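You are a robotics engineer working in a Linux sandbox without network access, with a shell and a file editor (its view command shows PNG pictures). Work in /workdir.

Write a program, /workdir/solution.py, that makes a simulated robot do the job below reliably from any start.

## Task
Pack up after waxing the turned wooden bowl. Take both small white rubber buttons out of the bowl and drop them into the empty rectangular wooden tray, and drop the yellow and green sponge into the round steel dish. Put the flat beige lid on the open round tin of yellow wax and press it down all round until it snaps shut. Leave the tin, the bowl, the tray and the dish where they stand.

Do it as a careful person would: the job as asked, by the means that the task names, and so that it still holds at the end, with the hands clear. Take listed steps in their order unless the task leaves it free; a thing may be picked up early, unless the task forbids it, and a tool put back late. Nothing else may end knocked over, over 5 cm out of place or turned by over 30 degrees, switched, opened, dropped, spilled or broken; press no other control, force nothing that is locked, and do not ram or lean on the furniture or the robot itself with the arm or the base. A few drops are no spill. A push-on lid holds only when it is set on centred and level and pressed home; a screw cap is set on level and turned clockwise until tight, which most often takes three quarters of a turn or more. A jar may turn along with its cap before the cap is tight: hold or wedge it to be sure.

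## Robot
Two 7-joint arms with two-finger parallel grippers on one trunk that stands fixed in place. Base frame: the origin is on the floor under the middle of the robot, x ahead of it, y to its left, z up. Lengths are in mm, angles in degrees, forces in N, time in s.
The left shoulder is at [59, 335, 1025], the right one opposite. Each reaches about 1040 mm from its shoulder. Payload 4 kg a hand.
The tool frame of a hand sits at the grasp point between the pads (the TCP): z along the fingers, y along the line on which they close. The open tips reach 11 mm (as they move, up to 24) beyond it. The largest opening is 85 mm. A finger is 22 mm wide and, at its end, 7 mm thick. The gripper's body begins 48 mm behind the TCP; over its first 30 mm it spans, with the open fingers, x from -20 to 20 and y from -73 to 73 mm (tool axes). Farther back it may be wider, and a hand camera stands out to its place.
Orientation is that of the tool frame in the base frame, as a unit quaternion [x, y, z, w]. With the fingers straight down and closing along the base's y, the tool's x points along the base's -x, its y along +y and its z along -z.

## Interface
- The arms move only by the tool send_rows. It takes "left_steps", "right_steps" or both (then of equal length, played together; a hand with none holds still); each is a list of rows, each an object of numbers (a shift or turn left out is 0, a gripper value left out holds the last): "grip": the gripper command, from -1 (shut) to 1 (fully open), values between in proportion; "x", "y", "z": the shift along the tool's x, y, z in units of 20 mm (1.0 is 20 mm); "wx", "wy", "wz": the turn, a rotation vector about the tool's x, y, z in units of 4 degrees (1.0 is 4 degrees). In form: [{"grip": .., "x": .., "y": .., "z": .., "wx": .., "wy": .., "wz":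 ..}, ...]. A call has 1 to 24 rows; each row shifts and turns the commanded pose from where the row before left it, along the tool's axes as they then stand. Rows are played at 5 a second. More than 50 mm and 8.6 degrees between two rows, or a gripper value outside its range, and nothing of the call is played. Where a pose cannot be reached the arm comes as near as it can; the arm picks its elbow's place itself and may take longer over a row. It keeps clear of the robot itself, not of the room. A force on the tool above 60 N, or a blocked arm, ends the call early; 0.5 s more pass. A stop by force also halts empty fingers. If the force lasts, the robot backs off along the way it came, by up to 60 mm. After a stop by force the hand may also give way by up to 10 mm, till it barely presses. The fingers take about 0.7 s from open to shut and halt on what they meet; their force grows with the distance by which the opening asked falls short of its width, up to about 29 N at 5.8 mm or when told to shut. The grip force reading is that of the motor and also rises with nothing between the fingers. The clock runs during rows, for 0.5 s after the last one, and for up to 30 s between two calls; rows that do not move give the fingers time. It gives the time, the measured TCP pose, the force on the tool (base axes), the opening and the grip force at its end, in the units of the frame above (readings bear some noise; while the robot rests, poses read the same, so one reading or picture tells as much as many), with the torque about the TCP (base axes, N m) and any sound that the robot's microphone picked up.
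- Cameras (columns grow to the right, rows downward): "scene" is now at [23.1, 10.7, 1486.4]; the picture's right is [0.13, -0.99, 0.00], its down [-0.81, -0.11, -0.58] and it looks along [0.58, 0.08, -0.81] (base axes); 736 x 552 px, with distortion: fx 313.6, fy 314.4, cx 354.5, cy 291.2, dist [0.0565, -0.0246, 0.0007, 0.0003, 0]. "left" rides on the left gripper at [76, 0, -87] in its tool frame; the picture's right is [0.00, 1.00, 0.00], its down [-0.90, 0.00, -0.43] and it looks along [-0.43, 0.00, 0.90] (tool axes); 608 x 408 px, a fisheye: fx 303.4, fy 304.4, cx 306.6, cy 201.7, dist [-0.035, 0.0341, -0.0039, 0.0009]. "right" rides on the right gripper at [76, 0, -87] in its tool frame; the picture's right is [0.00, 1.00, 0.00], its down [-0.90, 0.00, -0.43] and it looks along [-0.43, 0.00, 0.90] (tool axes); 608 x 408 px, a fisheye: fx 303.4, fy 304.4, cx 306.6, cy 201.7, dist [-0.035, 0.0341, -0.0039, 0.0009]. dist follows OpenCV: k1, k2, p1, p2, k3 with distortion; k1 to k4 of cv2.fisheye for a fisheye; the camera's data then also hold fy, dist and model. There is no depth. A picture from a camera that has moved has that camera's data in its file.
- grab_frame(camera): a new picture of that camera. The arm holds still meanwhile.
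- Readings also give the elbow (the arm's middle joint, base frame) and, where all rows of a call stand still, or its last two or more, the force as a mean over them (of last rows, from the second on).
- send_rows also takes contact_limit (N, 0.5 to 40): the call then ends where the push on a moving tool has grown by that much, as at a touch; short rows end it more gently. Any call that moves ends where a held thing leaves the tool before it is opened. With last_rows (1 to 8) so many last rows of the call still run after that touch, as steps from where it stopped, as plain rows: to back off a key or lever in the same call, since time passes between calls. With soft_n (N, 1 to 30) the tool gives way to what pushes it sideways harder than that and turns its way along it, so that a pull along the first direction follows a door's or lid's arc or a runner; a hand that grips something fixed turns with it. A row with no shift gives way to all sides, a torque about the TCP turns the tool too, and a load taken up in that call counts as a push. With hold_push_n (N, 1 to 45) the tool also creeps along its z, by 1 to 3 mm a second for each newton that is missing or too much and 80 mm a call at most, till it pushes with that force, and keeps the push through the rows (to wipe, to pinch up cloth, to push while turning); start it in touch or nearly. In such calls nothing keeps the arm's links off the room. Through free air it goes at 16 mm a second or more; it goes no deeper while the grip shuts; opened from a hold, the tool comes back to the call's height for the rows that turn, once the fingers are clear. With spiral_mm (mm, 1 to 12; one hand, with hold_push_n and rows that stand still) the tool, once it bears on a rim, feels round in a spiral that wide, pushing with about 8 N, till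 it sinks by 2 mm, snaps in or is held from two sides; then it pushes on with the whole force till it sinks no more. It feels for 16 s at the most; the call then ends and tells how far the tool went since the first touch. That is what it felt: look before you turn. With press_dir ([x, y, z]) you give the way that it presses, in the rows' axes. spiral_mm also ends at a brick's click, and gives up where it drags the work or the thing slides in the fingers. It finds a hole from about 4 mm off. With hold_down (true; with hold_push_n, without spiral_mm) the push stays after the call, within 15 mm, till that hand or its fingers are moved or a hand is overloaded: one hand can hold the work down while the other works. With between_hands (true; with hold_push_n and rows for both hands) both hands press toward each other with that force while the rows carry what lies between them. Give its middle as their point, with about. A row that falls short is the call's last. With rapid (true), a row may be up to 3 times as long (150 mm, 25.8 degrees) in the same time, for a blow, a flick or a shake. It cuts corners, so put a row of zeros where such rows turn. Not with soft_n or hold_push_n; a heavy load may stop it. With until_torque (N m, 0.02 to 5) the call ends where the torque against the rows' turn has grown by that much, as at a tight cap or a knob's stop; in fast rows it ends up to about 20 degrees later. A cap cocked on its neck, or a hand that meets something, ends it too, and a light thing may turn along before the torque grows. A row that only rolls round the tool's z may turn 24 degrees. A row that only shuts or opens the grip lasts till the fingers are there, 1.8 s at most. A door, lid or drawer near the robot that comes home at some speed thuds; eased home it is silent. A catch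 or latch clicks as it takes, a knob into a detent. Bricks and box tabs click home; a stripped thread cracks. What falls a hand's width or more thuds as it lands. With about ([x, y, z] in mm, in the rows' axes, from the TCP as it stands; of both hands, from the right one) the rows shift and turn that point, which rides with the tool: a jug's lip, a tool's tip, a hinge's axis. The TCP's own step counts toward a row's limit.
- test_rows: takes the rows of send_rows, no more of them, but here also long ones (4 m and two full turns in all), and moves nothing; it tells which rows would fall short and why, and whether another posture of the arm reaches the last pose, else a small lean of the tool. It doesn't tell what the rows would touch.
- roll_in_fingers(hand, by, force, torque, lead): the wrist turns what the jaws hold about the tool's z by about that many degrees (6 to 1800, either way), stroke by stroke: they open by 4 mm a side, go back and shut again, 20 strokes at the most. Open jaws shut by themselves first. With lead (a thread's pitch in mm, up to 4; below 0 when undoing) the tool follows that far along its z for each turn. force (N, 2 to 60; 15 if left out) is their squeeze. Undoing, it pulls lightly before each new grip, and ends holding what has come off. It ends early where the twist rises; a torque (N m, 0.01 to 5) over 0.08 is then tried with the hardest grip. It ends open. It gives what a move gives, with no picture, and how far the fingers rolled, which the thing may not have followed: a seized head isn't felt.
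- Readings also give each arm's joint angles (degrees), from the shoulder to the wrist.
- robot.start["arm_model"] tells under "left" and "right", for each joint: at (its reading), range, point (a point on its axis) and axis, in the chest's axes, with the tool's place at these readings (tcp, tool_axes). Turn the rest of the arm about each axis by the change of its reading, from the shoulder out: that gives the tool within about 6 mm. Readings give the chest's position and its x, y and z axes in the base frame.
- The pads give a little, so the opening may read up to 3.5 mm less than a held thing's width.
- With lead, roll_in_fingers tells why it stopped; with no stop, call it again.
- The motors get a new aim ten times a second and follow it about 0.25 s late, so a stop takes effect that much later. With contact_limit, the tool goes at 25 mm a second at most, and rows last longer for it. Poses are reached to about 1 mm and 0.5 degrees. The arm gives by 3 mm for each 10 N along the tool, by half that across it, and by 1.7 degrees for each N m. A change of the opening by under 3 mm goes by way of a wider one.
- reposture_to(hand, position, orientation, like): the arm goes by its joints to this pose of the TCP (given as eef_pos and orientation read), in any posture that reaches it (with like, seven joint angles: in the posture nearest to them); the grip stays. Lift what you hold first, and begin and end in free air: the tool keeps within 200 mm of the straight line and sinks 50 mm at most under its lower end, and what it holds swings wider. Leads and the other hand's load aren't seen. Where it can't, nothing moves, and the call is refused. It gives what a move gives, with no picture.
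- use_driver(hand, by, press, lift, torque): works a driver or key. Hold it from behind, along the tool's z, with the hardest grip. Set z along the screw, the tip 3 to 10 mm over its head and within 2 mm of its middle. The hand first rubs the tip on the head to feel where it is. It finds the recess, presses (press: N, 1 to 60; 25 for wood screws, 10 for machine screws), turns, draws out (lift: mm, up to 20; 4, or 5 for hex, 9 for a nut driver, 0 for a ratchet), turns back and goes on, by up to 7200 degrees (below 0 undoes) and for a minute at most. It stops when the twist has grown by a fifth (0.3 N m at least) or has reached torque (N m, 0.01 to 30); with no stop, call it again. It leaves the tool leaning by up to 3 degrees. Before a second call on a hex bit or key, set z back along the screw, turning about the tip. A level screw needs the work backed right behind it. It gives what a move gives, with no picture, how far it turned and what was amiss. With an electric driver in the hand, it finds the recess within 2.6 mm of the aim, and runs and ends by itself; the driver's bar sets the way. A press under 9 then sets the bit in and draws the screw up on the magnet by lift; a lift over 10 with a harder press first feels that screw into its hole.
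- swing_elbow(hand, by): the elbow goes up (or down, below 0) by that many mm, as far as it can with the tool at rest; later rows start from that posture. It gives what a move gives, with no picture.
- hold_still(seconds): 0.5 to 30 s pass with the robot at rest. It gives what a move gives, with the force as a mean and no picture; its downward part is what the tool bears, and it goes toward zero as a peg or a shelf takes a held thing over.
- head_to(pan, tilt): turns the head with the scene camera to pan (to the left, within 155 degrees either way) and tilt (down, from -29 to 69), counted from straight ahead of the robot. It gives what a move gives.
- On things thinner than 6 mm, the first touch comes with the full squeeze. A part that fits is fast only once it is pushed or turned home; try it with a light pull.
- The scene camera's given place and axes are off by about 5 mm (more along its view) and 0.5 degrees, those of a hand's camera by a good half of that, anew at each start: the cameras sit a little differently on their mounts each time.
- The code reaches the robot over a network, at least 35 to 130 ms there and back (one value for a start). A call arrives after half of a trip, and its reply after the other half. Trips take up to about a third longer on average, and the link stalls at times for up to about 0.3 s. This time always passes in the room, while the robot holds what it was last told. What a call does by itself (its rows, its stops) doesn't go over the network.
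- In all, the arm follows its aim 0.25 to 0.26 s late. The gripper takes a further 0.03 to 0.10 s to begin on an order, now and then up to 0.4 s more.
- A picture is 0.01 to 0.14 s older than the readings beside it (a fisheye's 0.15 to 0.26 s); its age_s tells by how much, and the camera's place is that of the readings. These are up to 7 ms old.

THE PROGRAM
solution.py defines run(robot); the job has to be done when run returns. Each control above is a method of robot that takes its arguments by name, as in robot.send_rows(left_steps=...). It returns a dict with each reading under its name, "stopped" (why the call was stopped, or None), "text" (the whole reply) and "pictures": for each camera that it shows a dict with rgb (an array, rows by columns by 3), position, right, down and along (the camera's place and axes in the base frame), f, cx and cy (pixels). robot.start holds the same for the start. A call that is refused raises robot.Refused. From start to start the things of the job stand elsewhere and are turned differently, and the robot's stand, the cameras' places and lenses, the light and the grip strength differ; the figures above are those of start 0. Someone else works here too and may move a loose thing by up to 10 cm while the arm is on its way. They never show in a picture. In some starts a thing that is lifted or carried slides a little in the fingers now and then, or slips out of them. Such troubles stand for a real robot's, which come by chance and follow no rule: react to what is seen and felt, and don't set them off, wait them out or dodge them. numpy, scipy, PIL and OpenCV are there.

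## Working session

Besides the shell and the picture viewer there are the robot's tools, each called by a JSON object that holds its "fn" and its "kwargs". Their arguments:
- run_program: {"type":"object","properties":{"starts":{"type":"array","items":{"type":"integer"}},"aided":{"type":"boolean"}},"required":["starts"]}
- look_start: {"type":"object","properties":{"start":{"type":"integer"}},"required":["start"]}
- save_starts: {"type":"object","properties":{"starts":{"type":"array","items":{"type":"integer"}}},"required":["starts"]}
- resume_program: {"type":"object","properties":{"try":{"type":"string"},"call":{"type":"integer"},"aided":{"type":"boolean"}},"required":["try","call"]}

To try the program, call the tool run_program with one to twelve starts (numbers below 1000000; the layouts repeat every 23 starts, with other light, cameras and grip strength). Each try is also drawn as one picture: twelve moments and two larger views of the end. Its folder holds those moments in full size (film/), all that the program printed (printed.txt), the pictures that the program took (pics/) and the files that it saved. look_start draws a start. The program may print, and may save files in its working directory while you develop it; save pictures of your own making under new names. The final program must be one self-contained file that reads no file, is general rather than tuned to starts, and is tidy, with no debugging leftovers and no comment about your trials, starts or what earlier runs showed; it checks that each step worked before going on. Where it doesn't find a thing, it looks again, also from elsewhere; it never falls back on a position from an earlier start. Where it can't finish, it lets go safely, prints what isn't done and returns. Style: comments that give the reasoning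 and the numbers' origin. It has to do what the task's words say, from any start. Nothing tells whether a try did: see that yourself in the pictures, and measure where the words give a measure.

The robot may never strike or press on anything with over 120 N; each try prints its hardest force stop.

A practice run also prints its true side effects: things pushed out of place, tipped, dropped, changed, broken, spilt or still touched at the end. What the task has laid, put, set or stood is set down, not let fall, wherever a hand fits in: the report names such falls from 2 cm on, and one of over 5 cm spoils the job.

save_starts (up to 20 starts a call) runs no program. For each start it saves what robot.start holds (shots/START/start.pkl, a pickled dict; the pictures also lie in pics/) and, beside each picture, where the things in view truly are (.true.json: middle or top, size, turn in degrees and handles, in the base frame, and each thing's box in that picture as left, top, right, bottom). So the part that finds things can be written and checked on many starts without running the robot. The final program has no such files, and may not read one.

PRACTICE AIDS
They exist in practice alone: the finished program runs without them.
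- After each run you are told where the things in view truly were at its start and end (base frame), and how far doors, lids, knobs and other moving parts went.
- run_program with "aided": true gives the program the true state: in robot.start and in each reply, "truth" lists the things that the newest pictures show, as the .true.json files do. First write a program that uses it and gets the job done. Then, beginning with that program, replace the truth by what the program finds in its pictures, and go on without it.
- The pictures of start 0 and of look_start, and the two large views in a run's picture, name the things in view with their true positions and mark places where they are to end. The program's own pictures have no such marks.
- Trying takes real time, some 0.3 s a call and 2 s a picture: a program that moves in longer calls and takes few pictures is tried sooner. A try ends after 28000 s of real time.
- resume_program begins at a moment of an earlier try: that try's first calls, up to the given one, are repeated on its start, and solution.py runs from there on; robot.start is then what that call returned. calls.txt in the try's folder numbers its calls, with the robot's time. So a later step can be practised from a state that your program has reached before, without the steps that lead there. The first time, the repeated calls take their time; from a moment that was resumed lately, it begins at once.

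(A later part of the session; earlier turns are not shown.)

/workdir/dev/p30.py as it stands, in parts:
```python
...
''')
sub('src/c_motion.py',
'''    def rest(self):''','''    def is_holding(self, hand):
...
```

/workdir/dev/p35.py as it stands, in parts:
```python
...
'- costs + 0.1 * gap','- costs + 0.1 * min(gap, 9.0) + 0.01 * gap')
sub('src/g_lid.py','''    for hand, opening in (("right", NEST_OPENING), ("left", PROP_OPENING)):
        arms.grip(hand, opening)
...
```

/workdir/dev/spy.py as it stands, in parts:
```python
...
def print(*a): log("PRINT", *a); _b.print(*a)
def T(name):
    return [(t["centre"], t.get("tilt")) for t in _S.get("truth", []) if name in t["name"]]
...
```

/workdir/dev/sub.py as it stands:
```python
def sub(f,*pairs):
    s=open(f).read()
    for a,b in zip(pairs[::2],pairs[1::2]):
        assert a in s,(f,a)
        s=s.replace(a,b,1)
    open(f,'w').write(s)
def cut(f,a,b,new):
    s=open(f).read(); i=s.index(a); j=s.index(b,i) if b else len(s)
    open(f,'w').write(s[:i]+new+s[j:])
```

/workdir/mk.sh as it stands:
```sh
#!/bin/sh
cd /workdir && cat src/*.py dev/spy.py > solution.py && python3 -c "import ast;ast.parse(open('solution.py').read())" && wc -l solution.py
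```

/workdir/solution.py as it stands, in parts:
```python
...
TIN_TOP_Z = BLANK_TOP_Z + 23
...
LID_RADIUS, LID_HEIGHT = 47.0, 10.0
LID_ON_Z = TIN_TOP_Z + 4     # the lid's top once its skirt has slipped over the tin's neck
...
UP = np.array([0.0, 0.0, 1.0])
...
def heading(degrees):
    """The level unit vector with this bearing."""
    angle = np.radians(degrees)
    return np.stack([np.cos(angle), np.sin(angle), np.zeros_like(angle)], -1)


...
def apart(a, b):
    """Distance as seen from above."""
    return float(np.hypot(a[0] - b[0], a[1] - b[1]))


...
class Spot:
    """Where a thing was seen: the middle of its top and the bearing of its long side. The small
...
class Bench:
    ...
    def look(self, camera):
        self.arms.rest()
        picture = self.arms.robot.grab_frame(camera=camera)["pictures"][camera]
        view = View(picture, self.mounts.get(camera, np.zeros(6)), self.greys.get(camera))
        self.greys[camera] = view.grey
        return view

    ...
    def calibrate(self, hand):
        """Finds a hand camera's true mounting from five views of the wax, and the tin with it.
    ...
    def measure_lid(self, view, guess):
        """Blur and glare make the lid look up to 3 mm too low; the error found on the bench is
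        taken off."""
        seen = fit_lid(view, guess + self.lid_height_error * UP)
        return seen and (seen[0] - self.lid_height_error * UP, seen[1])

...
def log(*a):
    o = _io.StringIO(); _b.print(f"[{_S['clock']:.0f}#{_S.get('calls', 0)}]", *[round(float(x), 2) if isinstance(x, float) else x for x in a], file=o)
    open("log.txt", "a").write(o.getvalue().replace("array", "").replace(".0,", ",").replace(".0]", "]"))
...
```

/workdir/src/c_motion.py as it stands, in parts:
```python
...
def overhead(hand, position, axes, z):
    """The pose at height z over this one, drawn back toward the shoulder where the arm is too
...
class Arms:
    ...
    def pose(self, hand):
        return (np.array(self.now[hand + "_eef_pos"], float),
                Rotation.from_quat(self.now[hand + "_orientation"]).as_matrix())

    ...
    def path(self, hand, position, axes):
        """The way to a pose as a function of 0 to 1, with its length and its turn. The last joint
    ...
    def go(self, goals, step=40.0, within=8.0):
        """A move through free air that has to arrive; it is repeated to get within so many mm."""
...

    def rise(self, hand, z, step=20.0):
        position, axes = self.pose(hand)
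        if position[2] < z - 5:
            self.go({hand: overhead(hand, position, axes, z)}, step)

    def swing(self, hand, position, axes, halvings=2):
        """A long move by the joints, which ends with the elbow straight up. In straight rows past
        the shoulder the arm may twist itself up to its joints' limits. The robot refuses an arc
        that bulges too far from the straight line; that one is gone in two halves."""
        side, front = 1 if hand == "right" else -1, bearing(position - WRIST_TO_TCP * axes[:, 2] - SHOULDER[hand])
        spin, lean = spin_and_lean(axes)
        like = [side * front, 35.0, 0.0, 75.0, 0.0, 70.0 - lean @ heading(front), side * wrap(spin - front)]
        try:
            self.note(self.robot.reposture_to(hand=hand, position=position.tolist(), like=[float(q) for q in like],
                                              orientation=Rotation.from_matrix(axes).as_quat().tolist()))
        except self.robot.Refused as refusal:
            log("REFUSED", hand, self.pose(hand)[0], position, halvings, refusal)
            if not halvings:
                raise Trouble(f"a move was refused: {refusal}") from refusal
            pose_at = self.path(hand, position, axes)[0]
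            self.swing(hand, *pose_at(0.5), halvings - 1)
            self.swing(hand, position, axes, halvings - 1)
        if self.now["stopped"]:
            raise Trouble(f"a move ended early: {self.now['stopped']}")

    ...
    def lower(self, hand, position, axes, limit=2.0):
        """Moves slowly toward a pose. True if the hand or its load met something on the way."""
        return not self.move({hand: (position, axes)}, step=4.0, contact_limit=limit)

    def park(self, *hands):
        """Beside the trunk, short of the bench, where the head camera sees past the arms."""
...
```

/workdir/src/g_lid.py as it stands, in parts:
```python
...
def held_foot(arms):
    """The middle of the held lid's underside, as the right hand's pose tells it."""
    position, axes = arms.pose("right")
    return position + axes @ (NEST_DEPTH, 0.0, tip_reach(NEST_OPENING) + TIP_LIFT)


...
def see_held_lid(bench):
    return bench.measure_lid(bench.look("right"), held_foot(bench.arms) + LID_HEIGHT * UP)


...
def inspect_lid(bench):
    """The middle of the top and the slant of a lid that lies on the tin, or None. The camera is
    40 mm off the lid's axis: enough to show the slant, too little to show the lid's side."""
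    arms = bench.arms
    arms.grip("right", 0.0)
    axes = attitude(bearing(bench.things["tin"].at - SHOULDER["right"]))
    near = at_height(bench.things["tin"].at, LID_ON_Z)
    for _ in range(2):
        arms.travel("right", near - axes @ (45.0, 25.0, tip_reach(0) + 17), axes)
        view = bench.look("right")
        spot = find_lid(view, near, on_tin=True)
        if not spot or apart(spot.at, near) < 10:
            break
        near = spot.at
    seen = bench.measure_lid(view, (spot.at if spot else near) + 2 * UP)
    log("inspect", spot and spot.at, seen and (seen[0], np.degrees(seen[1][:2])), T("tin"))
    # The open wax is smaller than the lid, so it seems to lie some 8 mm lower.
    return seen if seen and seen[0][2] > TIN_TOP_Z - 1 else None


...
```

```bash
cd /workdir && python3 - <<'EOF'
import sys; sys.path.insert(0,'dev')
from sub import *
cut('src/c_motion.py','    def rise(self','    def swing(self','''    def rise(self, hand, z, step=20.0):
        """Where the hand has to draw back on the way up, it first climbs out of the dish's depth."""
        position, axes = self.pose(hand)
        if position[2] < z - 55 and apart(overhead(hand, position, axes, z)[0], position) > 0:
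            self.go({hand: overhead(hand, position, axes, position[2] + 45)}, step)
        if position[2] < z - 5:
            self.go({hand: overhead(hand, position, axes, z)}, step)

''')
sub('src/g_lid.py',
'''    return bench.measure_lid(bench.look("right"), held_foot(bench.arms) + LID_HEIGHT * UP)
''','''    """The lid's top and slant, or None if it is not between the hands."""
    expected = held_foot(bench.arms) + LID_HEIGHT * UP
    seen = bench.measure_lid(bench.look("right"), expected)
    return seen if seen and np.linalg.norm(seen[0] - expected) < 20 else None
''',
'''    # The open wax is smaller than the lid, so it seems to lie some 8 mm lower.
    return seen if seen and seen[0][2] > TIN_TOP_Z - 1 else None''','''    # The open wax is smaller than the lid, so it seems to lie some 7 mm lower.
    return seen if seen and seen[0][2] > LID_ON_Z - 3.5 else None''')
open('dev/inj2.py','w').write('''

_offs = [None]
_lay_lid = lay_lid
def lay_lid(bench):
    if _offs:
        _offs.pop(); rng = np.random.default_rng()
        d = rng.uniform(5, 20) * heading(rng.uniform(0, 360)); log("INJECT offset", d)
        keep = bench.things["tin"]; bench.things["tin"] = Spot(keep.at + d)
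        try: _lay_lid(bench)
        finally: bench.things["tin"] = keep
    else: _lay_lid(bench)
def clear_buttons(bench): pass
def clear_sponge(bench): bench.calibrate("left"); bench.arms.park("left"); bench.calibrate("right")
''')
EOF
./mk.sh && cat dev/inj2.py >> solution.py
```

```text
1451 solution.py
```

{"fn": "run_program", "kwargs": {"starts": [26,27,30,31,35], "aided": true}}

```text
start 26: the program ran to its end; ended at 266 s after 194 calls; force stops 0; side effects: none; picture: runs/037_start26/film.png
truly, at the start (base frame, mm): tin of beeswax polish middle [609.0, -129.0, 927.0], turned -87.0 degrees; rubber gripping button middle [728.0, 130.0, 874.0], turned -90.0 degrees; button tray middle [627.0, 396.0, 863.0], turned 160.0 degrees; rubber gripping button middle [772.0, 130.0, 874.0], turned -90.0 degrees; waxing sponge middle [750.0, 82.0, 870.0]; steel parts dish middle [830.0, -170.0, 873.0], turned -90.0 degrees; cherry bowl blank middle [630.0, -150.0, 882.0], turned -90.0 degrees; wax tin lid middle [580.0, -340.0, 855.0], turned -90.0 degrees
truly, at the end (base frame, mm): tin of beeswax polish middle [612.0, -134.0, 927.0], turned -91.0 degrees; rubber gripping button middle [728.0, 130.0, 874.0], turned -90.0 degrees; button tray middle [627.0, 396.0, 863.0], turned 160.0 degrees; rubber gripping button middle [772.0, 130.0, 874.0], turned -90.0 degrees; waxing sponge middle [750.0, 82.0, 870.0]; steel parts dish middle [830.0, -170.0, 873.0], turned -90.0 degrees; drilled plywood strip middle [600.0, -600.0, 858.0], turned -90.0 degrees
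truly, parts that move: tool drawer slides from 0 (shut) to 330 (open) mm: 0 at the start, 0 to 0 on the way, 0 at the end; third plywood jaw slides from 0 (shut) to 18 (open) mm: 0 at the start, 0 to 0 on the way, 0 at the end; fourth plywood jaw slides from 0 (shut) to 18 (open) mm: -0 at the start, -0 to -0 on the way, -0 at the end; finishing drawer slides from 0 (shut) to 330 (open) mm: 0 at the start, 0 to 0 on the way, 0 at the end; press ram slides from 0 (shut) to 29 (open) mm: 0 at the start, 0 to 0 on the way, 0 at the end; slotted anvil plate turns from 0 (shut) to 270 (open) degrees: 0 at the start, 0 to 0 on the way, 0 at the end; press lever turns from 0 (shut) to 134 (open) degrees: -0 at the start, -0 to -0 on the way, -0 at the end

start 27: the program ran to its end; ended at 283 s after 192 calls; force stops 0; side effects: none; picture: runs/037_start27/film.png
truly, at the start (base frame, mm): tin of beeswax polish middle [674.0, -77.0, 927.0], turned 9.0 degrees; rubber gripping button middle [778.0, 180.0, 874.0], turned -90.0 degrees; button tray middle [635.0, 584.0, 863.0], turned -107.0 degrees; rubber gripping button middle [822.0, 180.0, 874.0], turned -90.0 degrees; waxing sponge middle [800.0, 132.0, 870.0]; steel parts dish middle [858.0, -71.0, 873.0], turned 81.0 degrees; drilled plywood strip middle [650.0, -550.0, 858.0], turned -90.0 degrees
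truly, at the end (base frame, mm): tin of beeswax polish middle [675.0, -85.0, 927.0], turned 8.0 degrees; rubber gripping button middle [778.0, 180.0, 874.0], turned -90.0 degrees; button tray middle [635.0, 584.0, 863.0], turned -107.0 degrees; rubber gripping button middle [822.0, 180.0, 874.0], turned -90.0 degrees; waxing sponge middle [800.0, 132.0, 870.0]; steel parts dish middle [858.0, -71.0, 873.0], turned 81.0 degrees; drilled plywood strip middle [650.0, -550.0, 858.0], turned -90.0 degrees
truly, parts that move: tool drawer slides from 0 (shut) to 330 (open) mm: 0 at the start, 0 to 0 on the way, 0 at the end; third plywood jaw slides from 0 (shut) to 18 (open) mm: 0 at the start, 0 to 0 on the way, 0 at the end; fourth plywood jaw slides from 0 (shut) to 18 (open) mm: -0 at the start, -0 to -0 on the way, -0 at the end; press ram slides from 0 (shut) to 29 (open) mm: 0 at the start, 0 to 0 on the way, 0 at the end; finishing drawer slides from 0 (shut) to 330 (open) mm: 0 at the start, 0 to 0 on the way, 0 at the end; slotted anvil plate turns from 0 (shut) to 270 (open) degrees: 0 at the start, 0 to 0 on the way, 0 at the end; press lever turns from 0 (shut) to 134 (open) degrees: -0 at the start, -0 to -0 on the way, -0 at the end

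start 30: the program ran to its end; ended at 265 s after 178 calls; force stops 0; side effects: none; picture: runs/037_start30/film.png
truly, at the start (base frame, mm): tin of beeswax polish middle [601.0, -139.0, 927.0], turned 73.0 degrees; rubber gripping button middle [678.0, 130.0, 874.0], turned -90.0 degrees; button tray middle [559.0, 512.0, 863.0], turned 49.0 degrees; rubber gripping button middle [722.0, 130.0, 874.0], turned -90.0 degrees; waxing sponge middle [700.0, 82.0, 870.0]; steel parts dish middle [780.0, -170.0, 873.0], turned -90.0 degrees; cherry bowl blank middle [580.0, -150.0, 882.0], turned -90.0 degrees; wax tin lid middle [530.0, -340.0, 855.0], turned -90.0 degrees
truly, at the end (base frame, mm): tin of beeswax polish middle [596.0, -144.0, 927.0], turned 70.0 degrees; rubber gripping button middle [678.0, 130.0, 874.0], turned -90.0 degrees; button tray middle [559.0, 512.0, 863.0], turned 49.0 degrees; rubber gripping button middle [722.0, 130.0, 874.0], turned -90.0 degrees; waxing sponge middle [700.0, 82.0, 870.0]; steel parts dish middle [780.0, -170.0, 873.0], turned -90.0 degrees; drilled plywood strip middle [550.0, -600.0, 858.0], turned -90.0 degrees
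truly, parts that move: tool drawer slides from 0 (shut) to 330 (open) mm: 0 at the start, 0 to 0 on the way, 0 at the end; third plywood jaw slides from 0 (shut) to 18 (open) mm: 0 at the start, 0 to 0 on the way, 0 at the end; fourth plywood jaw slides from 0 (shut) to 18 (open) mm: -0 at the start, -0 to -0 on the way, -0 at the end; press ram slides from 0 (shut) to 29 (open) mm: 0 at the start, 0 to 0 on the way, 0 at the end; slotted anvil plate turns from 0 (shut) to 270 (open) degrees: 0 at the start, 0 to 0 on the way, 0 at the end; finishing drawer slides from 0 (shut) to 330 (open) mm: 0 at the start, 0 to 0 on the way, 0 at the end; press lever turns from 0 (shut) to 134 (open) degrees: -0 at the start, -0 to -0 on the way, -0 at the end

start 31: the program ran to its end; ended at 254 s after 169 calls; force stops 0; side effects: none; picture: runs/037_start31/film.png
truly, at the start (base frame, mm): tin of beeswax polish middle [654.0, -157.0, 927.0], turned 162.0 degrees; rubber gripping button middle [728.0, 130.0, 874.0], turned -90.0 degrees; button tray middle [559.0, 380.0, 863.0], turned 70.0 degrees; rubber gripping button middle [772.0, 130.0, 874.0], turned -90.0 degrees; waxing sponge middle [750.0, 82.0, 870.0]; steel parts dish middle [812.0, -211.0, 873.0], turned -95.0 degrees; cherry bowl blank middle [630.0, -150.0, 882.0], turned -90.0 degrees; wax tin lid middle [580.0, -340.0, 855.0], turned -90.0 degrees
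truly, at the end (base frame, mm): tin of beeswax polish middle [655.0, -162.0, 927.0], turned 162.0 degrees; rubber gripping button middle [728.0, 130.0, 874.0], turned -90.0 degrees; button tray middle [559.0, 380.0, 863.0], turned 70.0 degrees; rubber gripping button middle [772.0, 130.0, 874.0], turned -90.0 degrees; waxing sponge middle [750.0, 82.0, 870.0]; steel parts dish middle [812.0, -211.0, 873.0], turned -95.0 degrees; drilled plywood strip middle [600.0, -600.0, 858.0], turned -90.0 degrees
truly, parts that move: tool drawer slides from 0 (shut) to 330 (open) mm: 0 at the start, 0 to 0 on the way, 0 at the end; third plywood jaw slides from 0 (shut) to 18 (open) mm: 0 at the start, 0 to 0 on the way, 0 at the end; fourth plywood jaw slides from 0 (shut) to 18 (open) mm: -0 at the start, -0 to -0 on the way, -0 at the end; press ram slides from 0 (shut) to 29 (open) mm: 0 at the start, 0 to 0 on the way, 0 at the end; slotted anvil plate turns from 0 (shut) to 270 (open) degrees: 0 at the start, 0 to 0 on the way, 0 at the end; finishing drawer slides from 0 (shut) to 330 (open) mm: 0 at the start, 0 to 0 on the way, 0 at the end; press lever turns from 0 (shut) to 134 (open) degrees: -0 at the start, -0 to -0 on the way, -0 at the end

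start 35: the program ran to its end; ended at 300 s after 217 calls; force stops 0; side effects: none; picture: runs/037_start35/film.png
truly, at the start (base frame, mm): tin of beeswax polish middle [634.0, -201.0, 927.0], turned -138.0 degrees; rubber gripping button middle [728.0, 80.0, 874.0], turned -90.0 degrees; button tray middle [616.0, 362.0, 863.0], turned -82.0 degrees; rubber gripping button middle [772.0, 80.0, 874.0], turned -90.0 degrees; waxing sponge middle [750.0, 32.0, 870.0]; steel parts dish middle [836.0, -154.0, 873.0], turned -1.0 degrees; drilled plywood strip middle [600.0, -650.0, 858.0], turned -90.0 degrees
truly, at the end (base frame, mm): tin of beeswax polish middle [640.0, -207.0, 927.0], turned -138.0 degrees; rubber gripping button middle [728.0, 80.0, 874.0], turned -90.0 degrees; button tray middle [616.0, 362.0, 863.0], turned -82.0 degrees; rubber gripping button middle [772.0, 80.0, 874.0], turned -90.0 degrees; waxing sponge middle [750.0, 32.0, 870.0]; steel parts dish middle [836.0, -154.0, 873.0], turned -1.0 degrees; drilled plywood strip middle [600.0, -650.0, 858.0], turned -90.0 degrees
truly, parts that move: tool drawer slides from 0 (shut) to 330 (open) mm: 0 at the start, 0 to 0 on the way, 0 at the end; third plywood jaw slides from 0 (shut) to 18 (open) mm: 0 at the start, 0 to 0 on the way, 0 at the end; fourth plywood jaw slides from 0 (shut) to 18 (open) mm: -0 at the start, -0 to -0 on the way, -0 at the end; press ram slides from 0 (shut) to 29 (open) mm: 0 at the start, 0 to 0 on the way, 0 at the end; finishing drawer slides from 0 (shut) to 330 (open) mm: 0 at the start, 0 to 0 on the way, 0 at the end; slotted anvil plate turns from 0 (shut) to 270 (open) degrees: 0 at the start, 0 to 0 on the way,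 0 at the end; press lever turns from 0 (shut) to 134 (open) degrees: -0 at the start, -0 to -0 on the way, -0 at the end
```

```bash
cd /workdir && grep -E "INJECT|PRINT|STOP|NOTE|inspect|touch" runs/037*/log.txt | sed 's/.log.txt//' | cut -c10-190
```

```text
start26:[101#61] left touch [ 0.3  0.5 -1.8]
start26:[103#62] right touch [ 1.2  0.1 -0.7]
start26:[127#82] INJECT offset [-14.1   1.7   0. ]
start26:[150#108] STOP 108 stopped in row 3 (left hand): the held thing left the tool; the commanded pose is now the measured one
start26:[166#128] STOP 128 stopped in row 4 (right hand): the held thing left the tool; the commanded pose is now the measured one
start26:[180#136] inspect [ 602.9 -132.   942. ] (([ 604.1, -128.7,  958.8]), ([6.3, 4.1])) [([610, -135, 927], 0), ([595, -126, 941], 12)]
start26:[192#147] inspect [ 610.9 -128.   942. ] (([ 608.8, -123.4,  947.3]), ([ 5.7, -9. ])) [([614, -132, 927], 0), ([609, -123, 942], 10)]
start26:[208#158] inspect [ 614.9 -134.   942. ] (([ 614.6, -133.9,  942.9]), ([ 0.1, -0.7])) [([615, -133, 927], 0), ([615, -133, 937], 0)]
start26:[212#160] NOTE 160 heard: snap
start26:[261#192] inspect [ 612.9 -134.   942. ] (([ 612.2, -134.2,  941.5]), ([-0.2, -0.8])) [([612, -134, 927], 0), ([612, -134, 936], 0)]
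start27:[105#60] left touch [ 0.5 -0.5 -1.7]
start27:[107#61] right touch [ 0.2  0.1 -0.7]
start27:[128#77] INJECT offset [-6.3 18.6  0. ]
start27:[162#107] inspect [667.7 -68.4 942. ] (([665.4, -62.7, 958.7]), ([18. ,  0.7])) [([674, -78, 927], 0), ([664, -57, 940], 13)]
start27:[179#123] inspect [675.7 -64.4 942. ] (([672.5, -59.7, 954.8]), ([ 14.6, -10. ])) [([676, -78, 927], 0), ([675, -57, 941], 13)]
start27:[194#134] inspect [677.7 -72.4 942. ] (([676.6, -68.3, 946.8]), ([-0.3, -9.6])) [([676, -79, 927], 0), ([678, -67, 942], 11)]
start27:[209#145] inspect [675.7 -82.4 942. ] (([676. , -79.3, 946.7]), ([-1.6, -6.8])) [([676, -81, 927], 0), ([677, -78, 941], 8)]
start27:[223#156] inspect [675.7 -86.4 942. ] (([674.1, -86.8, 942.3]), ([-0.9, -0.1])) [([675, -86, 927], 0), ([675, -86, 937], 0)]
start27:[228#158] NOTE 158 heard: snap
start27:[277#190] inspect [677.7 -82.4 942. ] (([674.8, -85.8, 941.1]), ([-0.7,  0.3])) [([675, -85, 927], 0), ([675, -85, 936], 0)]
start30:[104#60] left touch [-0.2 -0.3 -1.9]
start30:[106#61] right touch [-0.1 -0.1 -1. ]
start30:[131#80] INJECT offset [10.   4.8  0. ]
start30:[161#112] STOP 112 stopped in row 4 (right hand): the held thing left the tool; the commanded pose is now the measured one
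start30:[176#120] inspect [ 603.7 -135.5  942. ] (([ 606.6, -129.3,  946.1]), ([ -7.7, -19.3])) [([602, -140, 927], 0), ([608, -133, 942], 10)]
start30:[191#131] inspect [ 599.7 -141.5  942. ] (([ 601.5, -138.2,  946.6]), ([-4.2, -4.8])) [([601, -140, 927], 0), ([603, -138, 941], 6)]
start30:[204#142] inspect [ 597.7 -143.5  942. ] (([ 596.9, -142.9,  942.8]), ([ 0. , -0.7])) [([599, -143, 927], 0), ([599, -143, 937], 0)]
start30:[209#144] NOTE 144 heard: snap
start30:[260#176] inspect [ 595.7 -143.5  942. ] (([ 594.3, -143.6,  941.5]), ([-0.2, -0.9])) [([596, -144, 927], 0), ([596, -144, 936], 0)]
start31:[103#61] left touch [ 0.3  0.2 -1.8]
start31:[105#62] right touch [ 0.3 -0.8 -0.8]
start31:[130#83] INJECT offset [-2.5  9.1  0. ]
start31:[163#111] inspect [ 653.  -152.5  942. ] (([ 651.2, -147.5,  947.6]), ([ 3.9, -8.6])) [([654, -159, 927], 0), ([651, -148, 942], 10)]
start31:[178#122] inspect [ 655.  -158.5  942. ] (([ 654.6, -154.1,  946.7]), ([ 1.4, -8.5])) [([654, -159, 927], 0), ([654, -156, 942], 9)]
start31:[194#133] inspect [ 657.  -160.5  942. ] (([ 655.6, -160.6,  942.5]), ([-0.4, -0.5])) [([654, -162, 927], 0), ([655, -162, 937], 0)]
start31:[199#135] NOTE 135 heard: snap
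start31:[248#167] inspect [ 657.  -162.5  942. ] (([ 656. , -161.2,  941.2]), ([-0.4, -0.5])) [([655, -162, 927], 0), ([655, -162, 936], 0)]
start35:[104#62] left touch [ 0.1  0.4 -1.7]
start35:[106#63] right touch [-0.6  0.2 -1.1]
start35:[130#82] INJECT offset [-8.  17.6  0. ]
start35:[176#125] inspect [ 628.  -188.1  942. ] (([ 629.5, -186.6,  961.7]), ([15.7,  3.6])) [([635, -202, 927], 0), ([625, -182, 940], 13)]
start35:[192#141] inspect [ 638.  -186.1  942. ] (([ 636.9, -181.8,  958.3]), ([16.3, -8.2])) [([639, -202, 927], 0), ([638, -181, 941], 12)]
start35:[206#152] inspect [ 640.  -194.1  942. ] (([ 640.4, -191.6,  948. ]), ([ 1.7, -8.2])) [([640, -203, 927], 0), ([641, -193, 942], 10)]
start35:[222#163] inspect [ 640.  -202.1  942. ] (([ 639.5, -199.9,  946.4]), ([ 0.1, -6.5])) [([640, -203, 927], 0), ([640, -201, 941], 7)]
start35:[238#175] inspect [ 640.  -206.1  942. ] (([ 639.7, -205.6,  942.3]), ([ 0.1, -0. ])) [([640, -206, 927], 0), ([640, -206, 937], 0)]
start35:[243#177] NOTE 177 heard: snap
start35:[296#214] inspect [ 642.  -206.1  942. ] (([ 640.2, -206. ,  941.4]), ([-0.2,  0.1])) [([640, -207, 927], 0), ([640, -207, 936], 0)]
```

```bash
cd /workdir && python3 - <<'EOF'
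import re,glob,numpy as np
R=[]
for f in sorted(glob.glob('runs/0[23]*/log.txt')):
    if int(f[5:8])<24: continue
    for l in open(f):
        m=re.search(r'inspect .*?\(\(\[([^\]]*)\]\), \(\[([^\]]*)\]\)\) (.*)',l)
        if not m: continue
        top=np.array(eval('['+m.group(1)+']')); sl=np.hypot(*eval('['+m.group(2)+']')); T=eval(m.group(3))
        if len(T)==2 and T[1][0][2]>920: R.append((T[1][0][2],T[1][1],top[2],sl,f[5:16]))
A=np.array([r[:4] for r in R])
for name,m in (('seated',A[:,0]<=937),('caught',A[:,0]>937)):
    a=A[m]; print(name,len(a),'seen z',a[:,2].min(),a[:,2].max(),'seen slant',a[:,3].min().round(1),a[:,3].max().round(1),'true tilt',a[:,1].min(),a[:,1].max())
print(sorted([r for r in R if r[0]>937],key=lambda r:r[3])[:5])
print(sorted([r for r in R if r[0]<=937],key=lambda r:-r[3])[:5])
EOF
```

```text
seated 91 seen z 940.9 943.0 seen slant 0.0 1.5 true tilt 0.0 0.0
caught 32 seen z 944.5 961.7 seen slant 3.2 20.8 true tilt 5.0 13.0
[(939, 5, np.float64(944.6), np.float64(3.2140317359976396), '035_start34'), (940, 5, np.float64(944.7), np.float64(3.4014702703389896), '036_start34'), (940, 5, np.float64(945.3), np.float64(3.478505426185217), '030_start21'), (940, 6, np.float64(944.7), np.float64(4.386342439892262), '030_start24'), (940, 5, np.float64(945.4), np.float64(4.545327270945404), '025_start17')]
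[(936, 0, np.float64(941.5), np.float64(1.47648230602334), '034_start34'), (936, 0, np.float64(941.3), np.float64(1.3341664064126335), '036_start34'), (936, 0, np.float64(941.2), np.float64(1.2041594578792296), '025_start17'), (937, 0, np.float64(942.1), np.float64(1.1704699910719627), '025_start13'), (937, 0, np.float64(942.6), np.float64(1.118033988749895), '034_start34')]
```

```bash
cd /workdir && wc -l src/*.py && cat src/g_lid.py
```

```text
  102 src/a_head.py
  361 src/b_vision.py
  169 src/c_motion.py
  125 src/d_plan.py
  122 src/e_bench.py
  186 src/f_small.py
  305 src/g_lid.py
   39 src/z_run.py
 1409 total


# ================================ The lid ================================

# The lid is 94 mm wide and a gripper opens to 85, so it is held at three points of its side: by
# the edges of the right hand's two parted pads, and across from them by one left fingertip. The
# left hand leans far over, as the two hands would not fit side by side.
NEST_OPENING, PROP_OPENING, PROP_LEAN = 50.0, 14.0, 46.0
NEST_DEPTH = FINGER_HALF_WIDTH + np.sqrt(LID_RADIUS ** 2 - (NEST_OPENING / 2) ** 2)    # TCP to lid's axis
HOLD_SPAN = NEST_DEPTH - FINGER_HALF_WIDTH + LID_RADIUS     # from the pads' edges to the left fingertip
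TIP_LIFT = 1.0          # the fingertips stay this far above the lid's underside
LID_SQUEEZE = 8.0


def lid_hold(foot, line, gap=0.0):
    """Both hands' poses round a lid whose underside has its middle at `foot`. `line` is the
    bearing from the right hand to the left one."""
    out, lean = heading(line), np.radians(PROP_LEAN)
    nest = foot - (NEST_DEPTH + gap) * out + (tip_reach(NEST_OPENING) + TIP_LIFT) * UP
    axes = attitude(line + 90, -PROP_LEAN * out)
    edge = foot + (LID_RADIUS + gap) * out + (TIP_LIFT + FINGER_END * np.sin(lean)) * UP
    prop = edge - tip_reach(PROP_OPENING) * axes[:, 2] - PROP_OPENING / 2 * (np.cos(lean) * out - np.sin(lean) * UP)
    return {"left": (prop, axes), "right": (nest, attitude(line))}


def choose_line(foot, obstacles, liked):
    """The bearing for the hold that both arms reach and that keeps both hands clear."""
    def merit(line):
        poses = lid_hold(foot, line, 8.0)
        room = min(clearance(obstacles, *poses[hand], opening)
                   for hand, opening in zip(HANDS, (PROP_OPENING, NEST_OPENING)))
        spare = min(reach_to_spare(hand, *poses[hand]) for hand in HANDS)
        return min(room, 12.0) + min(spare, 10.0) - 0.05 * abs(line - liked)
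    return max(np.arange(70.0, 161.0, 5.0), key=merit)


def shift_rows(arms, hand, shift, count, spin=0.0):
    axes = arms.pose(hand)[1]
    poses = [(t * shift, turn(t * spin * UP) @ axes) for t in np.linspace(0, 1, count + 1)]
    return [row_between(*a, *b) for a, b in zip(poses, poses[1:])]


def shift_hands(arms, left, right, count=3):
    """Small steps from the poses last commanded, which keep up the squeeze on the lid."""
    arms.send({hand: shift_rows(arms, hand, shift, count) for hand, shift in zip(HANDS, (left, right))})


def held_line(arms):
    return bearing(arms.pose("right")[1][:, 0])


def held_foot(arms):
    """The middle of the held lid's underside, as the right hand's pose tells it."""
    position, axes = arms.pose("right")
    return position + axes @ (NEST_DEPTH, 0.0, tip_reach(NEST_OPENING) + TIP_LIFT)


def carry(arms, foot, spin=0.0, rows=1):
    """Takes the lid to a place, and turns it, while the hands keep pressing toward each other."""
    shift = foot - held_foot(arms)
    count = int(np.ceil(max(rows, np.linalg.norm(shift) / 10.0, abs(spin) / 2.0)))
    position, axes = arms.pose("right")
    if not arms.send({hand: shift_rows(arms, hand, shift, count, spin) for hand in HANDS}, between_hands=True,
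                     hold_push_n=LID_SQUEEZE, about=(axes.T @ (held_foot(arms) - position)).tolist()):
        raise Trouble(f"the carry ended early: {arms.now['stopped']}")
    if np.linalg.norm(held_foot(arms) - foot) > 10:
        raise Trouble("the arms do not reach that far together")


def see_held_lid(bench):
    """The lid's top and slant, or None if it is not between the hands."""
    expected = held_foot(bench.arms) + LID_HEIGHT * UP
    seen = bench.measure_lid(bench.look("right"), expected)
    return seen if seen and np.linalg.norm(seen[0] - expected) < 20 else None


def level_lid(bench):
    """Checks that the lid is held, and takes out the slant that creeps in as it is carried.
    Gives the middle of its top."""
    arms = bench.arms
    for _ in range(3):
        seen = see_held_lid(bench)
        if seen is None:
            raise Trouble("the lid is not between the hands")
        top, uphill = seen
        sag = -HOLD_SPAN * uphill @ heading(held_line(arms))
        log("  held", top, np.degrees(uphill[:2]), "sag", float(sag), T("wax tin lid"), np.round(arms.now["left_joint angles"]), np.round(arms.now["right_joint angles"]))
        if abs(sag) < 2.0:
            break
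        shift_hands(arms, np.clip(sag, -8, 8) * UP, 0 * UP)
    return top


def take_lid(bench, liked, lying=None):
    """Takes the lid between the hands, from the bench or, given the middle of its top and its
    slant as `lying`, from the tin."""
    arms = bench.arms
    if not lying:
        bench.locate("lid", "right")
    top, uphill = lying or (bench.things["lid"].at, 0 * UP)
    foot = top - LID_HEIGHT * UP
    line = choose_line(foot, bench.obstacles(), liked)
    # The left hand comes down well out, to pass the right hand's camera.
    for hand, opening, gap in (("right", NEST_OPENING, 7.0), ("left", PROP_OPENING, 50.0)):
        arms.grip(hand, opening)
        arms.travel(hand, *lid_hold(foot + 50 * UP, line, gap)[hand])
    if not lying:
        view = bench.look("right")
        spot = find_lid(view, foot)
        top = spot and fit_disc(view, spot.at, LID_DISC)
        log("line", line, "lid", foot, top, T("wax tin lid"))
        if top is None or apart(top, foot) > 12:
            raise Trouble("the lid has moved")
        foot = at_height(top, BENCH_Z)
    arms.go(lid_hold(foot + 16 * UP, line, 6.0), step=15.0, within=1.5)
    poses = lid_hold(foot, line, 1.5)
    for hand, (position, axes) in lid_hold(foot, line, 6.0).items():
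        # The lid's side is only 10 mm high, so on the bench each hand feels for its own height.
        poses[hand][0][2] += uphill @ (position - foot) * 0.75
        if arms.lower(hand, at_height(position, poses[hand][0][2] - (0.0 if lying else 5.0)), axes):
            if arms.pose(hand)[0][2] > poses[hand][0][2] + 3:
                raise Trouble("something lies beside the lid")
            poses[hand][0][2] = arms.pose(hand)[0][2] + TIP_LIFT
        log(hand, "touch", arms.pose(hand)[0] - position)
    arms.go(poses, step=3.0, within=1.0)
    seen = None if lying else see_held_lid(bench)
    if seen:
        bench.lid_height_error += seen[0][2] - BENCH_Z - LID_HEIGHT
        log("bias", bench.lid_height_error, np.degrees(seen[1]))
    carry(arms, held_foot(arms), rows=10)
    carry(arms, held_foot(arms) + 12 * UP, rows=4)
    level_lid(bench)


def hover(arms, point, line):
    """Carries the lid to 80 mm over the tin's height, or less where the arms are too short."""
    for height in (80.0, 65.0, 50.0, 35.0):
        foot = at_height(point, TIN_TOP_Z + height)
        if min(reach_to_spare(hand, *pose) for hand, pose in lid_hold(foot, line).items()) > -8:
            break
    carry(arms, foot, line - held_line(arms))


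def bring_lid(bench):
    """Carries the lid over the tin. The left camera sees the wax past it, or else from a step
    aside, and tells if the tin has been moved."""
    arms = bench.arms
    hover(arms, held_foot(arms), held_line(arms))
    aside = 0.0
    for _ in range(5):
        level_lid(bench)
        tin = bench.things["tin"]
        line = choose_line(tin.at, bench.obstacles(), 105.0)
        hover(arms, tin.at - aside * heading(line), line)
        view = bench.look("left")
        seen = fit_disc(view, (find_tin(view, tin.at) or tin).at, WAX_DISC)
        log("wax", tin.at, find_tin(view, tin.at), seen, T("tin of"))
        if seen is not None and apart(seen, tin.at) < 3.5:      # the two arms disagree by up to 2 mm
            if aside:
                hover(arms, tin.at, line)
            return
        if seen is not None:
            bench.things["tin"] = Spot(seen)
        aside = 90.0 if seen is None else 0.0
    raise Trouble("the tin is not under the lid")


def lay_lid(bench):
    """Centres the lid just over the tin by sight, and lowers it onto the neck."""
    arms = bench.arms
    aim = at_height(bench.things["tin"].at, TIN_TOP_Z + LID_HEIGHT + 3)
    level_lid(bench)
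    carry(arms, aim - (LID_HEIGHT - 4) * UP)
    for _ in range(5):
        miss = aim - level_lid(bench)
        if apart(miss, 0 * UP) < 0.5 and abs(miss[2]) < 1.5:
            break
        shift_hands(arms, miss, miss, 2 + int(np.linalg.norm(miss) / 5))
    down = (LID_ON_Z + 1 - aim[2]) * UP
    shift_hands(arms, down, down, 4)


def let_go_of_lid(bench, home):
    """Parts the hands and takes the left one away. A lid that is still held in the air is first
    taken back to `home`, where it was picked up."""
    arms = bench.arms
    if home is not None and see_held_lid(bench):
        foot, line = home
        if apart(held_foot(arms), foot) > 10:
            carry(arms, at_height(held_foot(arms), TIN_TOP_Z + 40))
            carry(arms, at_height(foot, TIN_TOP_Z + 40), line - held_line(arms))
        carry(arms, foot + 2 * UP)
    out = heading(held_line(arms))
    shift_hands(arms, 12 * out, -12 * out, 4)
    shift_hands(arms, 40 * UP + 20 * out, 40 * UP)
    arms.park("left")


def inspect_lid(bench):
    """The middle of the top and the slant of a lid that lies on the tin, or None. The camera is
    40 mm off the lid's axis: enough to show the slant, too little to show the lid's side."""
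    arms = bench.arms
    arms.grip("right", 0.0)
    axes = attitude(bearing(bench.things["tin"].at - SHOULDER["right"]))
    near = at_height(bench.things["tin"].at, LID_ON_Z)
    for _ in range(2):
        arms.travel("right", near - axes @ (45.0, 25.0, tip_reach(0) + 17), axes)
        view = bench.look("right")
        spot = find_lid(view, near, on_tin=True)
        if not spot or apart(spot.at, near) < 10:
            break
        near = spot.at
    seen = bench.measure_lid(view, (spot.at if spot else near) + 2 * UP)
    log("inspect", spot and spot.at, seen and (seen[0], np.degrees(seen[1][:2])), T("tin"))
    # The open wax is smaller than the lid, so it seems to lie some 7 mm lower.
    return seen if seen and seen[0][2] > LID_ON_Z - 3.5 else None


def is_seated(lying):
    """A lid that is caught on the rim stands at least 2 mm higher, and mostly slants by 5 degrees."""
    top, uphill = lying
    return top[2] < LID_ON_Z + 2.5 and np.linalg.norm(uphill) < np.radians(2.5)


def pointing(point, spin):
    """The right hand's pose with its shut fingertips at a point: upright, or leaning out as far as
    it must to have 25 mm of room above."""
    out = heading(bearing(point - SHOULDER["right"]))
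    for lean in np.arange(0.0, 25.0, 2.0):
        axes = attitude(spin, lean * out)
        position = point - tip_reach(0) * axes[:, 2]
        if reach_to_spare("right", position + 25 * UP, axes) > 0:
            break
    return position, axes


def nudge_lid(arms, top, uphill):
    """A lid that misses the neck by a millimetre tips, with its low side hooked over the rim.
    Pushed from that side it drops on, and only then takes the tin along by a little. It tips
    further the more it is off: a millimetre of push for each degree is enough."""
    way, push = heading(bearing(uphill)), np.clip(np.degrees(np.linalg.norm(uphill)), 5.0, 10.0)
    front = bearing(top - SHOULDER["right"])
    beside = at_height(top, TIN_TOP_Z - 4) - (LID_RADIUS + FINGER_HALF_WIDTH + 6) * way
    start, axes = pointing(beside, front + wrap(bearing(way) - front, 180))
    arms.go({"right": (start + 24 * UP, axes)}, step=20.0, within=2.0)
    if not arms.lower("right", start, axes):
        arms.go({"right": (start + (6 + push) * way, axes)}, step=2.0)
        arms.go({"right": (start + 2 * way, axes)}, step=4.0)
    arms.go({"right": (start + 2 * way + 24 * UP, axes)}, step=12.0)


def seat_lid(bench):
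    """Nudges the lid until it lies flat on the neck. Gives how it lies then, or None if it is
    not on the tin."""
    lying = inspect_lid(bench)
    for _ in range(4):
        if not lying or is_seated(lying) or np.linalg.norm(lying[1]) < np.radians(2.5):
            break
        nudge_lid(bench.arms, *lying)
        lying = inspect_lid(bench)
    return lying


def press_lid(arms, top, force):
    """Presses with the shut fingers at six places round the lid, across and across as one does
    up a wheel, and then in its middle. 28 mm out, the fingers stay over the tin's foot."""
    front = bearing(top - SHOULDER["right"])
    for offset in [*(28.0 * heading(np.array([0.0, 180.0, 60.0, 240.0, 120.0, 300.0]))), 0 * UP]:
        over, axes = pointing(top + offset + 12 * UP, front)
        arms.go({"right": (over, axes)}, step=20.0)
        arms.send({"right": [{"z": 0.2}] * 2 + [{"z": 0.0}] * 10}, hold_push_n=force)
        log("  press", arms.pose("right")[0] - (0, 0, 23.8), arms.force("right"), arms.heard)
        # The arm has given by some 10 mm, and would drag the tin if it moved on too soon.
        arms.go({"right": (over, axes)}, step=4.0, within=3.0)


def close_tin(bench):
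    """Puts the lid on, and presses until it has been heard to snap and is seen to lie flat."""
    arms = bench.arms
    arms.park("left")
    lying = None
    for liked in (125.0, 105.0, 145.0, 90.0, 125.0):     # each try takes the lid from another side
        if not lying:
            bench.measure_tin()
        home = None
        try:
            take_lid(bench, liked, lying)
            home = held_foot(arms) - 12 * UP, held_line(arms)
            bring_lid(bench)
            arms.heard.clear()
            lay_lid(bench)
            home = None
        except Trouble as trouble:
            print(f"Trying again with the lid: {trouble}.")
        let_go_of_lid(bench, home)
        lying = seat_lid(bench)
        for force in (18.0, 35.0):      # it snaps at about 8 N
            if lying and is_seated(lying):
                press_lid(arms, lying[0], force)
                lying = inspect_lid(bench)
                if lying and is_seated(lying) and "snap" in arms.heard:
                    return
        if lying and is_seated(lying):
            raise Trouble("the lid lies flat on the tin, but no snap was heard")
    raise Trouble("the lid is not on the tin")
```

```bash
cd /workdir && cat src/z_run.py src/a_head.py; cat mk.sh; cat dev/spy.py
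```

```text
# ================================ The job ================================

def look_over_bench(bench):
    bench.arms.park(*HANDS)
    bench.survey(FINDERS)


def clear_buttons(bench):
    bench.arms.park("right")
    bench.calibrate("left")
    put_away(bench, BUTTONS)


def clear_sponge(bench):
    bench.arms.park("left")
    bench.calibrate("right")
    put_away(bench, SPONGE)


def take_hands_away(bench):
    bench.arms.park(*HANDS)


def run(robot):
    """A step that fails is begun afresh once. The later steps do not depend on it, so they are
    done even if it fails again."""
    bench = Bench(Arms(robot))
    steps = {"look over the bench": look_over_bench, "put both buttons into the tray": clear_buttons,
             "put the sponge into the dish": clear_sponge, "close the tin": close_tin,
             "take the hands away": take_hands_away}
    for name, step in steps.items():
        for verdict in ("Beginning afresh", "Not done"):
            try:
                step(bench)
                break
            except (Trouble, robot.Refused) as trouble:
                print(f"{verdict}: {name} ({trouble}).")
"""Pack up after waxing the bowl: buttons to the tray, sponge to the dish, lid on the tin.

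The head camera finds the things roughly; the hand cameras measure each one again just before it
is used, as things may be moved meanwhile. The lid is wider than a gripper opens, so it is carried
between both hands. Lengths are in mm, angles in degrees, forces in N, all in the base frame.
"""
import itertools
import re
from dataclasses import dataclass
from typing import Callable

import cv2
import numpy as np
from scipy import ndimage
from scipy.optimize import least_squares
from scipy.spatial.transform import Rotation

# ---- The robot (from its description and its arm model) ----
HANDS = ("left", "right")
SHOULDER = {"left": np.array([59.0, 335.0, 1025.0]), "right": np.array([59.0, -335.0, 1025.0])}
WRIST_TO_TCP = 310.0
WRIST_REACH = 716.0      # upper arm 421 + forearm 314, less what keeps the elbow bent by 25 degrees
CAMERA_AT = np.array([76.0, 0.0, -87.0])
CAMERA_PITCH = 25.5      # a hand camera looks this far inward of the tool's z
FINGER_HALF_WIDTH, FINGER_END = 11.0, 7.0
FULL_OPENING = 85.0

# ---- The bench and the things on it (measured sizes; heights are above the floor) ----
BENCH_Z = 850.0
WORK_AREA = (400.0, 1020.0, -620.0, 760.0)   # x and y limits of what the two arms can reach
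BOWL_RADIUS, BOWL_RIM_Z = 101.0, BENCH_Z + 63
BOWL_INSIDE = ([45, 60, 70, 77, 85, 93], BENCH_Z + np.array([7, 12, 18, 24, 39, 63]))   # radii, heights
DISH_RADIUS, DISH_RIM_Z = 75.0, BENCH_Z + 45
DISH_INSIDE = ([45, 57, 67, 71], BENCH_Z + np.array([4, 6, 35, 45]))
TRAY_SIZE, TRAY_WALL, TRAY_RIM_Z, TRAY_FLOOR_Z = (170.0, 110.0), 8.0, BENCH_Z + 26, BENCH_Z + 5
BLANK_RADIUS, BLANK_TOP_Z = 80.0, BENCH_Z + 65   # the wooden block under the tin
TIN_TOP_Z = BLANK_TOP_Z + 23
WAX_RADIUS, WAX_Z = 43.6, TIN_TOP_Z + 1
LID_RADIUS, LID_HEIGHT = 47.0, 10.0
LID_ON_Z = TIN_TOP_Z + 4     # the lid's top once its skirt has slipped over the tin's neck
BUTTON_WIDTH = 19.0
STANDING_BUTTON, LYING_BUTTON = (19.0, 19.0, 34.0), (34.0, 19.0, 19.0)      # length, width, height
SPONGE_SIZE = (54.0, 40.0, 26.0)
TRAVEL_Z = TIN_TOP_Z + 62   # a TCP this high clears everything in the work area, with its load
SWING_Z = TRAVEL_Z + 50     # a move by the joints may sink by 50 mm

UP = np.array([0.0, 0.0, 1.0])


class Trouble(Exception):
    """A step cannot be completed."""


# ================================ Geometry ================================

def heading(degrees):
    """The level unit vector with this bearing."""
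    angle = np.radians(degrees)
    return np.stack([np.cos(angle), np.sin(angle), np.zeros_like(angle)], -1)


def bearing(vector):
    return float(np.degrees(np.arctan2(vector[1], vector[0])))


def wrap(degrees, period=360.0):
    return (degrees + period / 2) % period - period / 2


def turn(rotation_vector):
    return Rotation.from_rotvec(rotation_vector, degrees=True).as_matrix()


def at_height(point, z):
    return np.array([point[0], point[1], z])


def apart(a, b):
    """Distance as seen from above."""
    return float(np.hypot(a[0] - b[0], a[1] - b[1]))


def attitude(spin, lean=(0.0, 0.0, 0.0)):
    """Tool axes: fingers down, camera toward the bearing `spin`, then the tips swung out along
    the level vector `lean`, whose length is the angle."""
    upright = np.column_stack([heading(spin), heading(spin - 90), -UP])
    return turn(np.cross(lean, UP)) @ upright


def spin_and_lean(axes):
    lean = np.degrees(np.arccos(np.clip(-axes[2, 2], -1, 1))) * heading(bearing(axes[:, 2]))
    return bearing(turn(np.cross(UP, lean)) @ axes[:, 0]), lean


def tip_reach(opening):
    """How far the fingertips stand beyond the TCP; measured by touching the bench."""
    return float(np.interp(opening, [0, 20, 30, 50, 70, 85], [23.8, 23.9, 23.4, 20.8, 16.2, 10.8]))


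def reach_to_spare(hand, position, axes):
    return WRIST_REACH - np.linalg.norm(position - WRIST_TO_TCP * axes[..., 2] - SHOULDER[hand], axis=-1)

#!/bin/sh
cd /workdir && cat src/*.py dev/spy.py > solution.py && python3 -c "import ast;ast.parse(open('solution.py').read())" && wc -l solution.py


# ---- dev only ----
import pickle as _pk
np.set_printoptions(precision=1, suppress=True, linewidth=220)
_S = {"clock": 0.0}
import builtins as _b, io as _io
def log(*a):
    o = _io.StringIO(); _b.print(f"[{_S['clock']:.0f}#{_S.get('calls', 0)}]", *[round(float(x), 2) if isinstance(x, float) else x for x in a], file=o)
    open("log.txt", "a").write(o.getvalue().replace("array", "").replace(".0,", ",").replace(".0]", "]"))
def print(*a): log("PRINT", *a); _b.print(*a)
def T(name):
    return [(t["centre"], t.get("tilt")) for t in _S.get("truth", []) if name in t["name"]]
class _Spy:
    def __init__(s, r):
        s.r = r; s.start = r.start; s.Refused = r.Refused; s.T = {}; s.n = 0; s.last = r.start; s.calls = 0; s.see(r.start)
    def see(s, rep):
        if rep.get("clock") is not None: _S["clock"] = rep["clock"]; s.last = rep
        if rep.get("stopped") and "as much as was asked" not in rep["stopped"]: log("STOP", s.calls, rep["stopped"][:200])
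        for l in rep["text"].split("\n"):
            if l.startswith("heard") or "out of reach" in l: log("NOTE", s.calls, l[:200])
        if rep.get("truth"): _S["truth"] = rep["truth"]
        for t in rep.get("truth") or []:
            k = t["name"]
            if k in ("tin of beeswax polish", "wax tin lid", "button tray", "waxing sponge", "steel parts dish", "turned cherry bowl", "cherry bowl blank"):
                c = np.array(t["centre"])
                if k in s.T and np.linalg.norm(s.T[k][0] - c) > 4 and max(s.T[k][0][2], c[2]) - min(s.T[k][0][2], c[2]) < 2.5:
                    log("MOVED", k, s.T[k][0], "->", c, "since", s.T[k][1], "hands", [int(np.linalg.norm(np.array(s.last[h + "_eef_pos"]) - s.T[k][0])) for h in HANDS])
                if rep.get("pictures"): s.T[k] = (c, _S["clock"])
    def __getattr__(s, name):
        def call(**kw):
            rep = getattr(s.r, name)(**kw); s.calls += 1; _S["calls"] = s.calls
            if name != "grab_frame": rep = dict(rep); rep["truth"] = None
            s.see(rep)
            if name == "grab_frame":
                cam = kw["camera"]; pic = dict(rep["pictures"][cam]); pic["truth"] = rep.get("truth") or []; pic["cam"] = cam
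                pic["now"] = {k: v for k, v in s.last.items() if k not in ("pictures", "truth")}
                _pk.dump(pic, open(f"snap_{s.calls:03d}_{cam}.pkl", "wb"))
            return rep
        return call
_run = run
def run(robot): _run(_Spy(robot))
```

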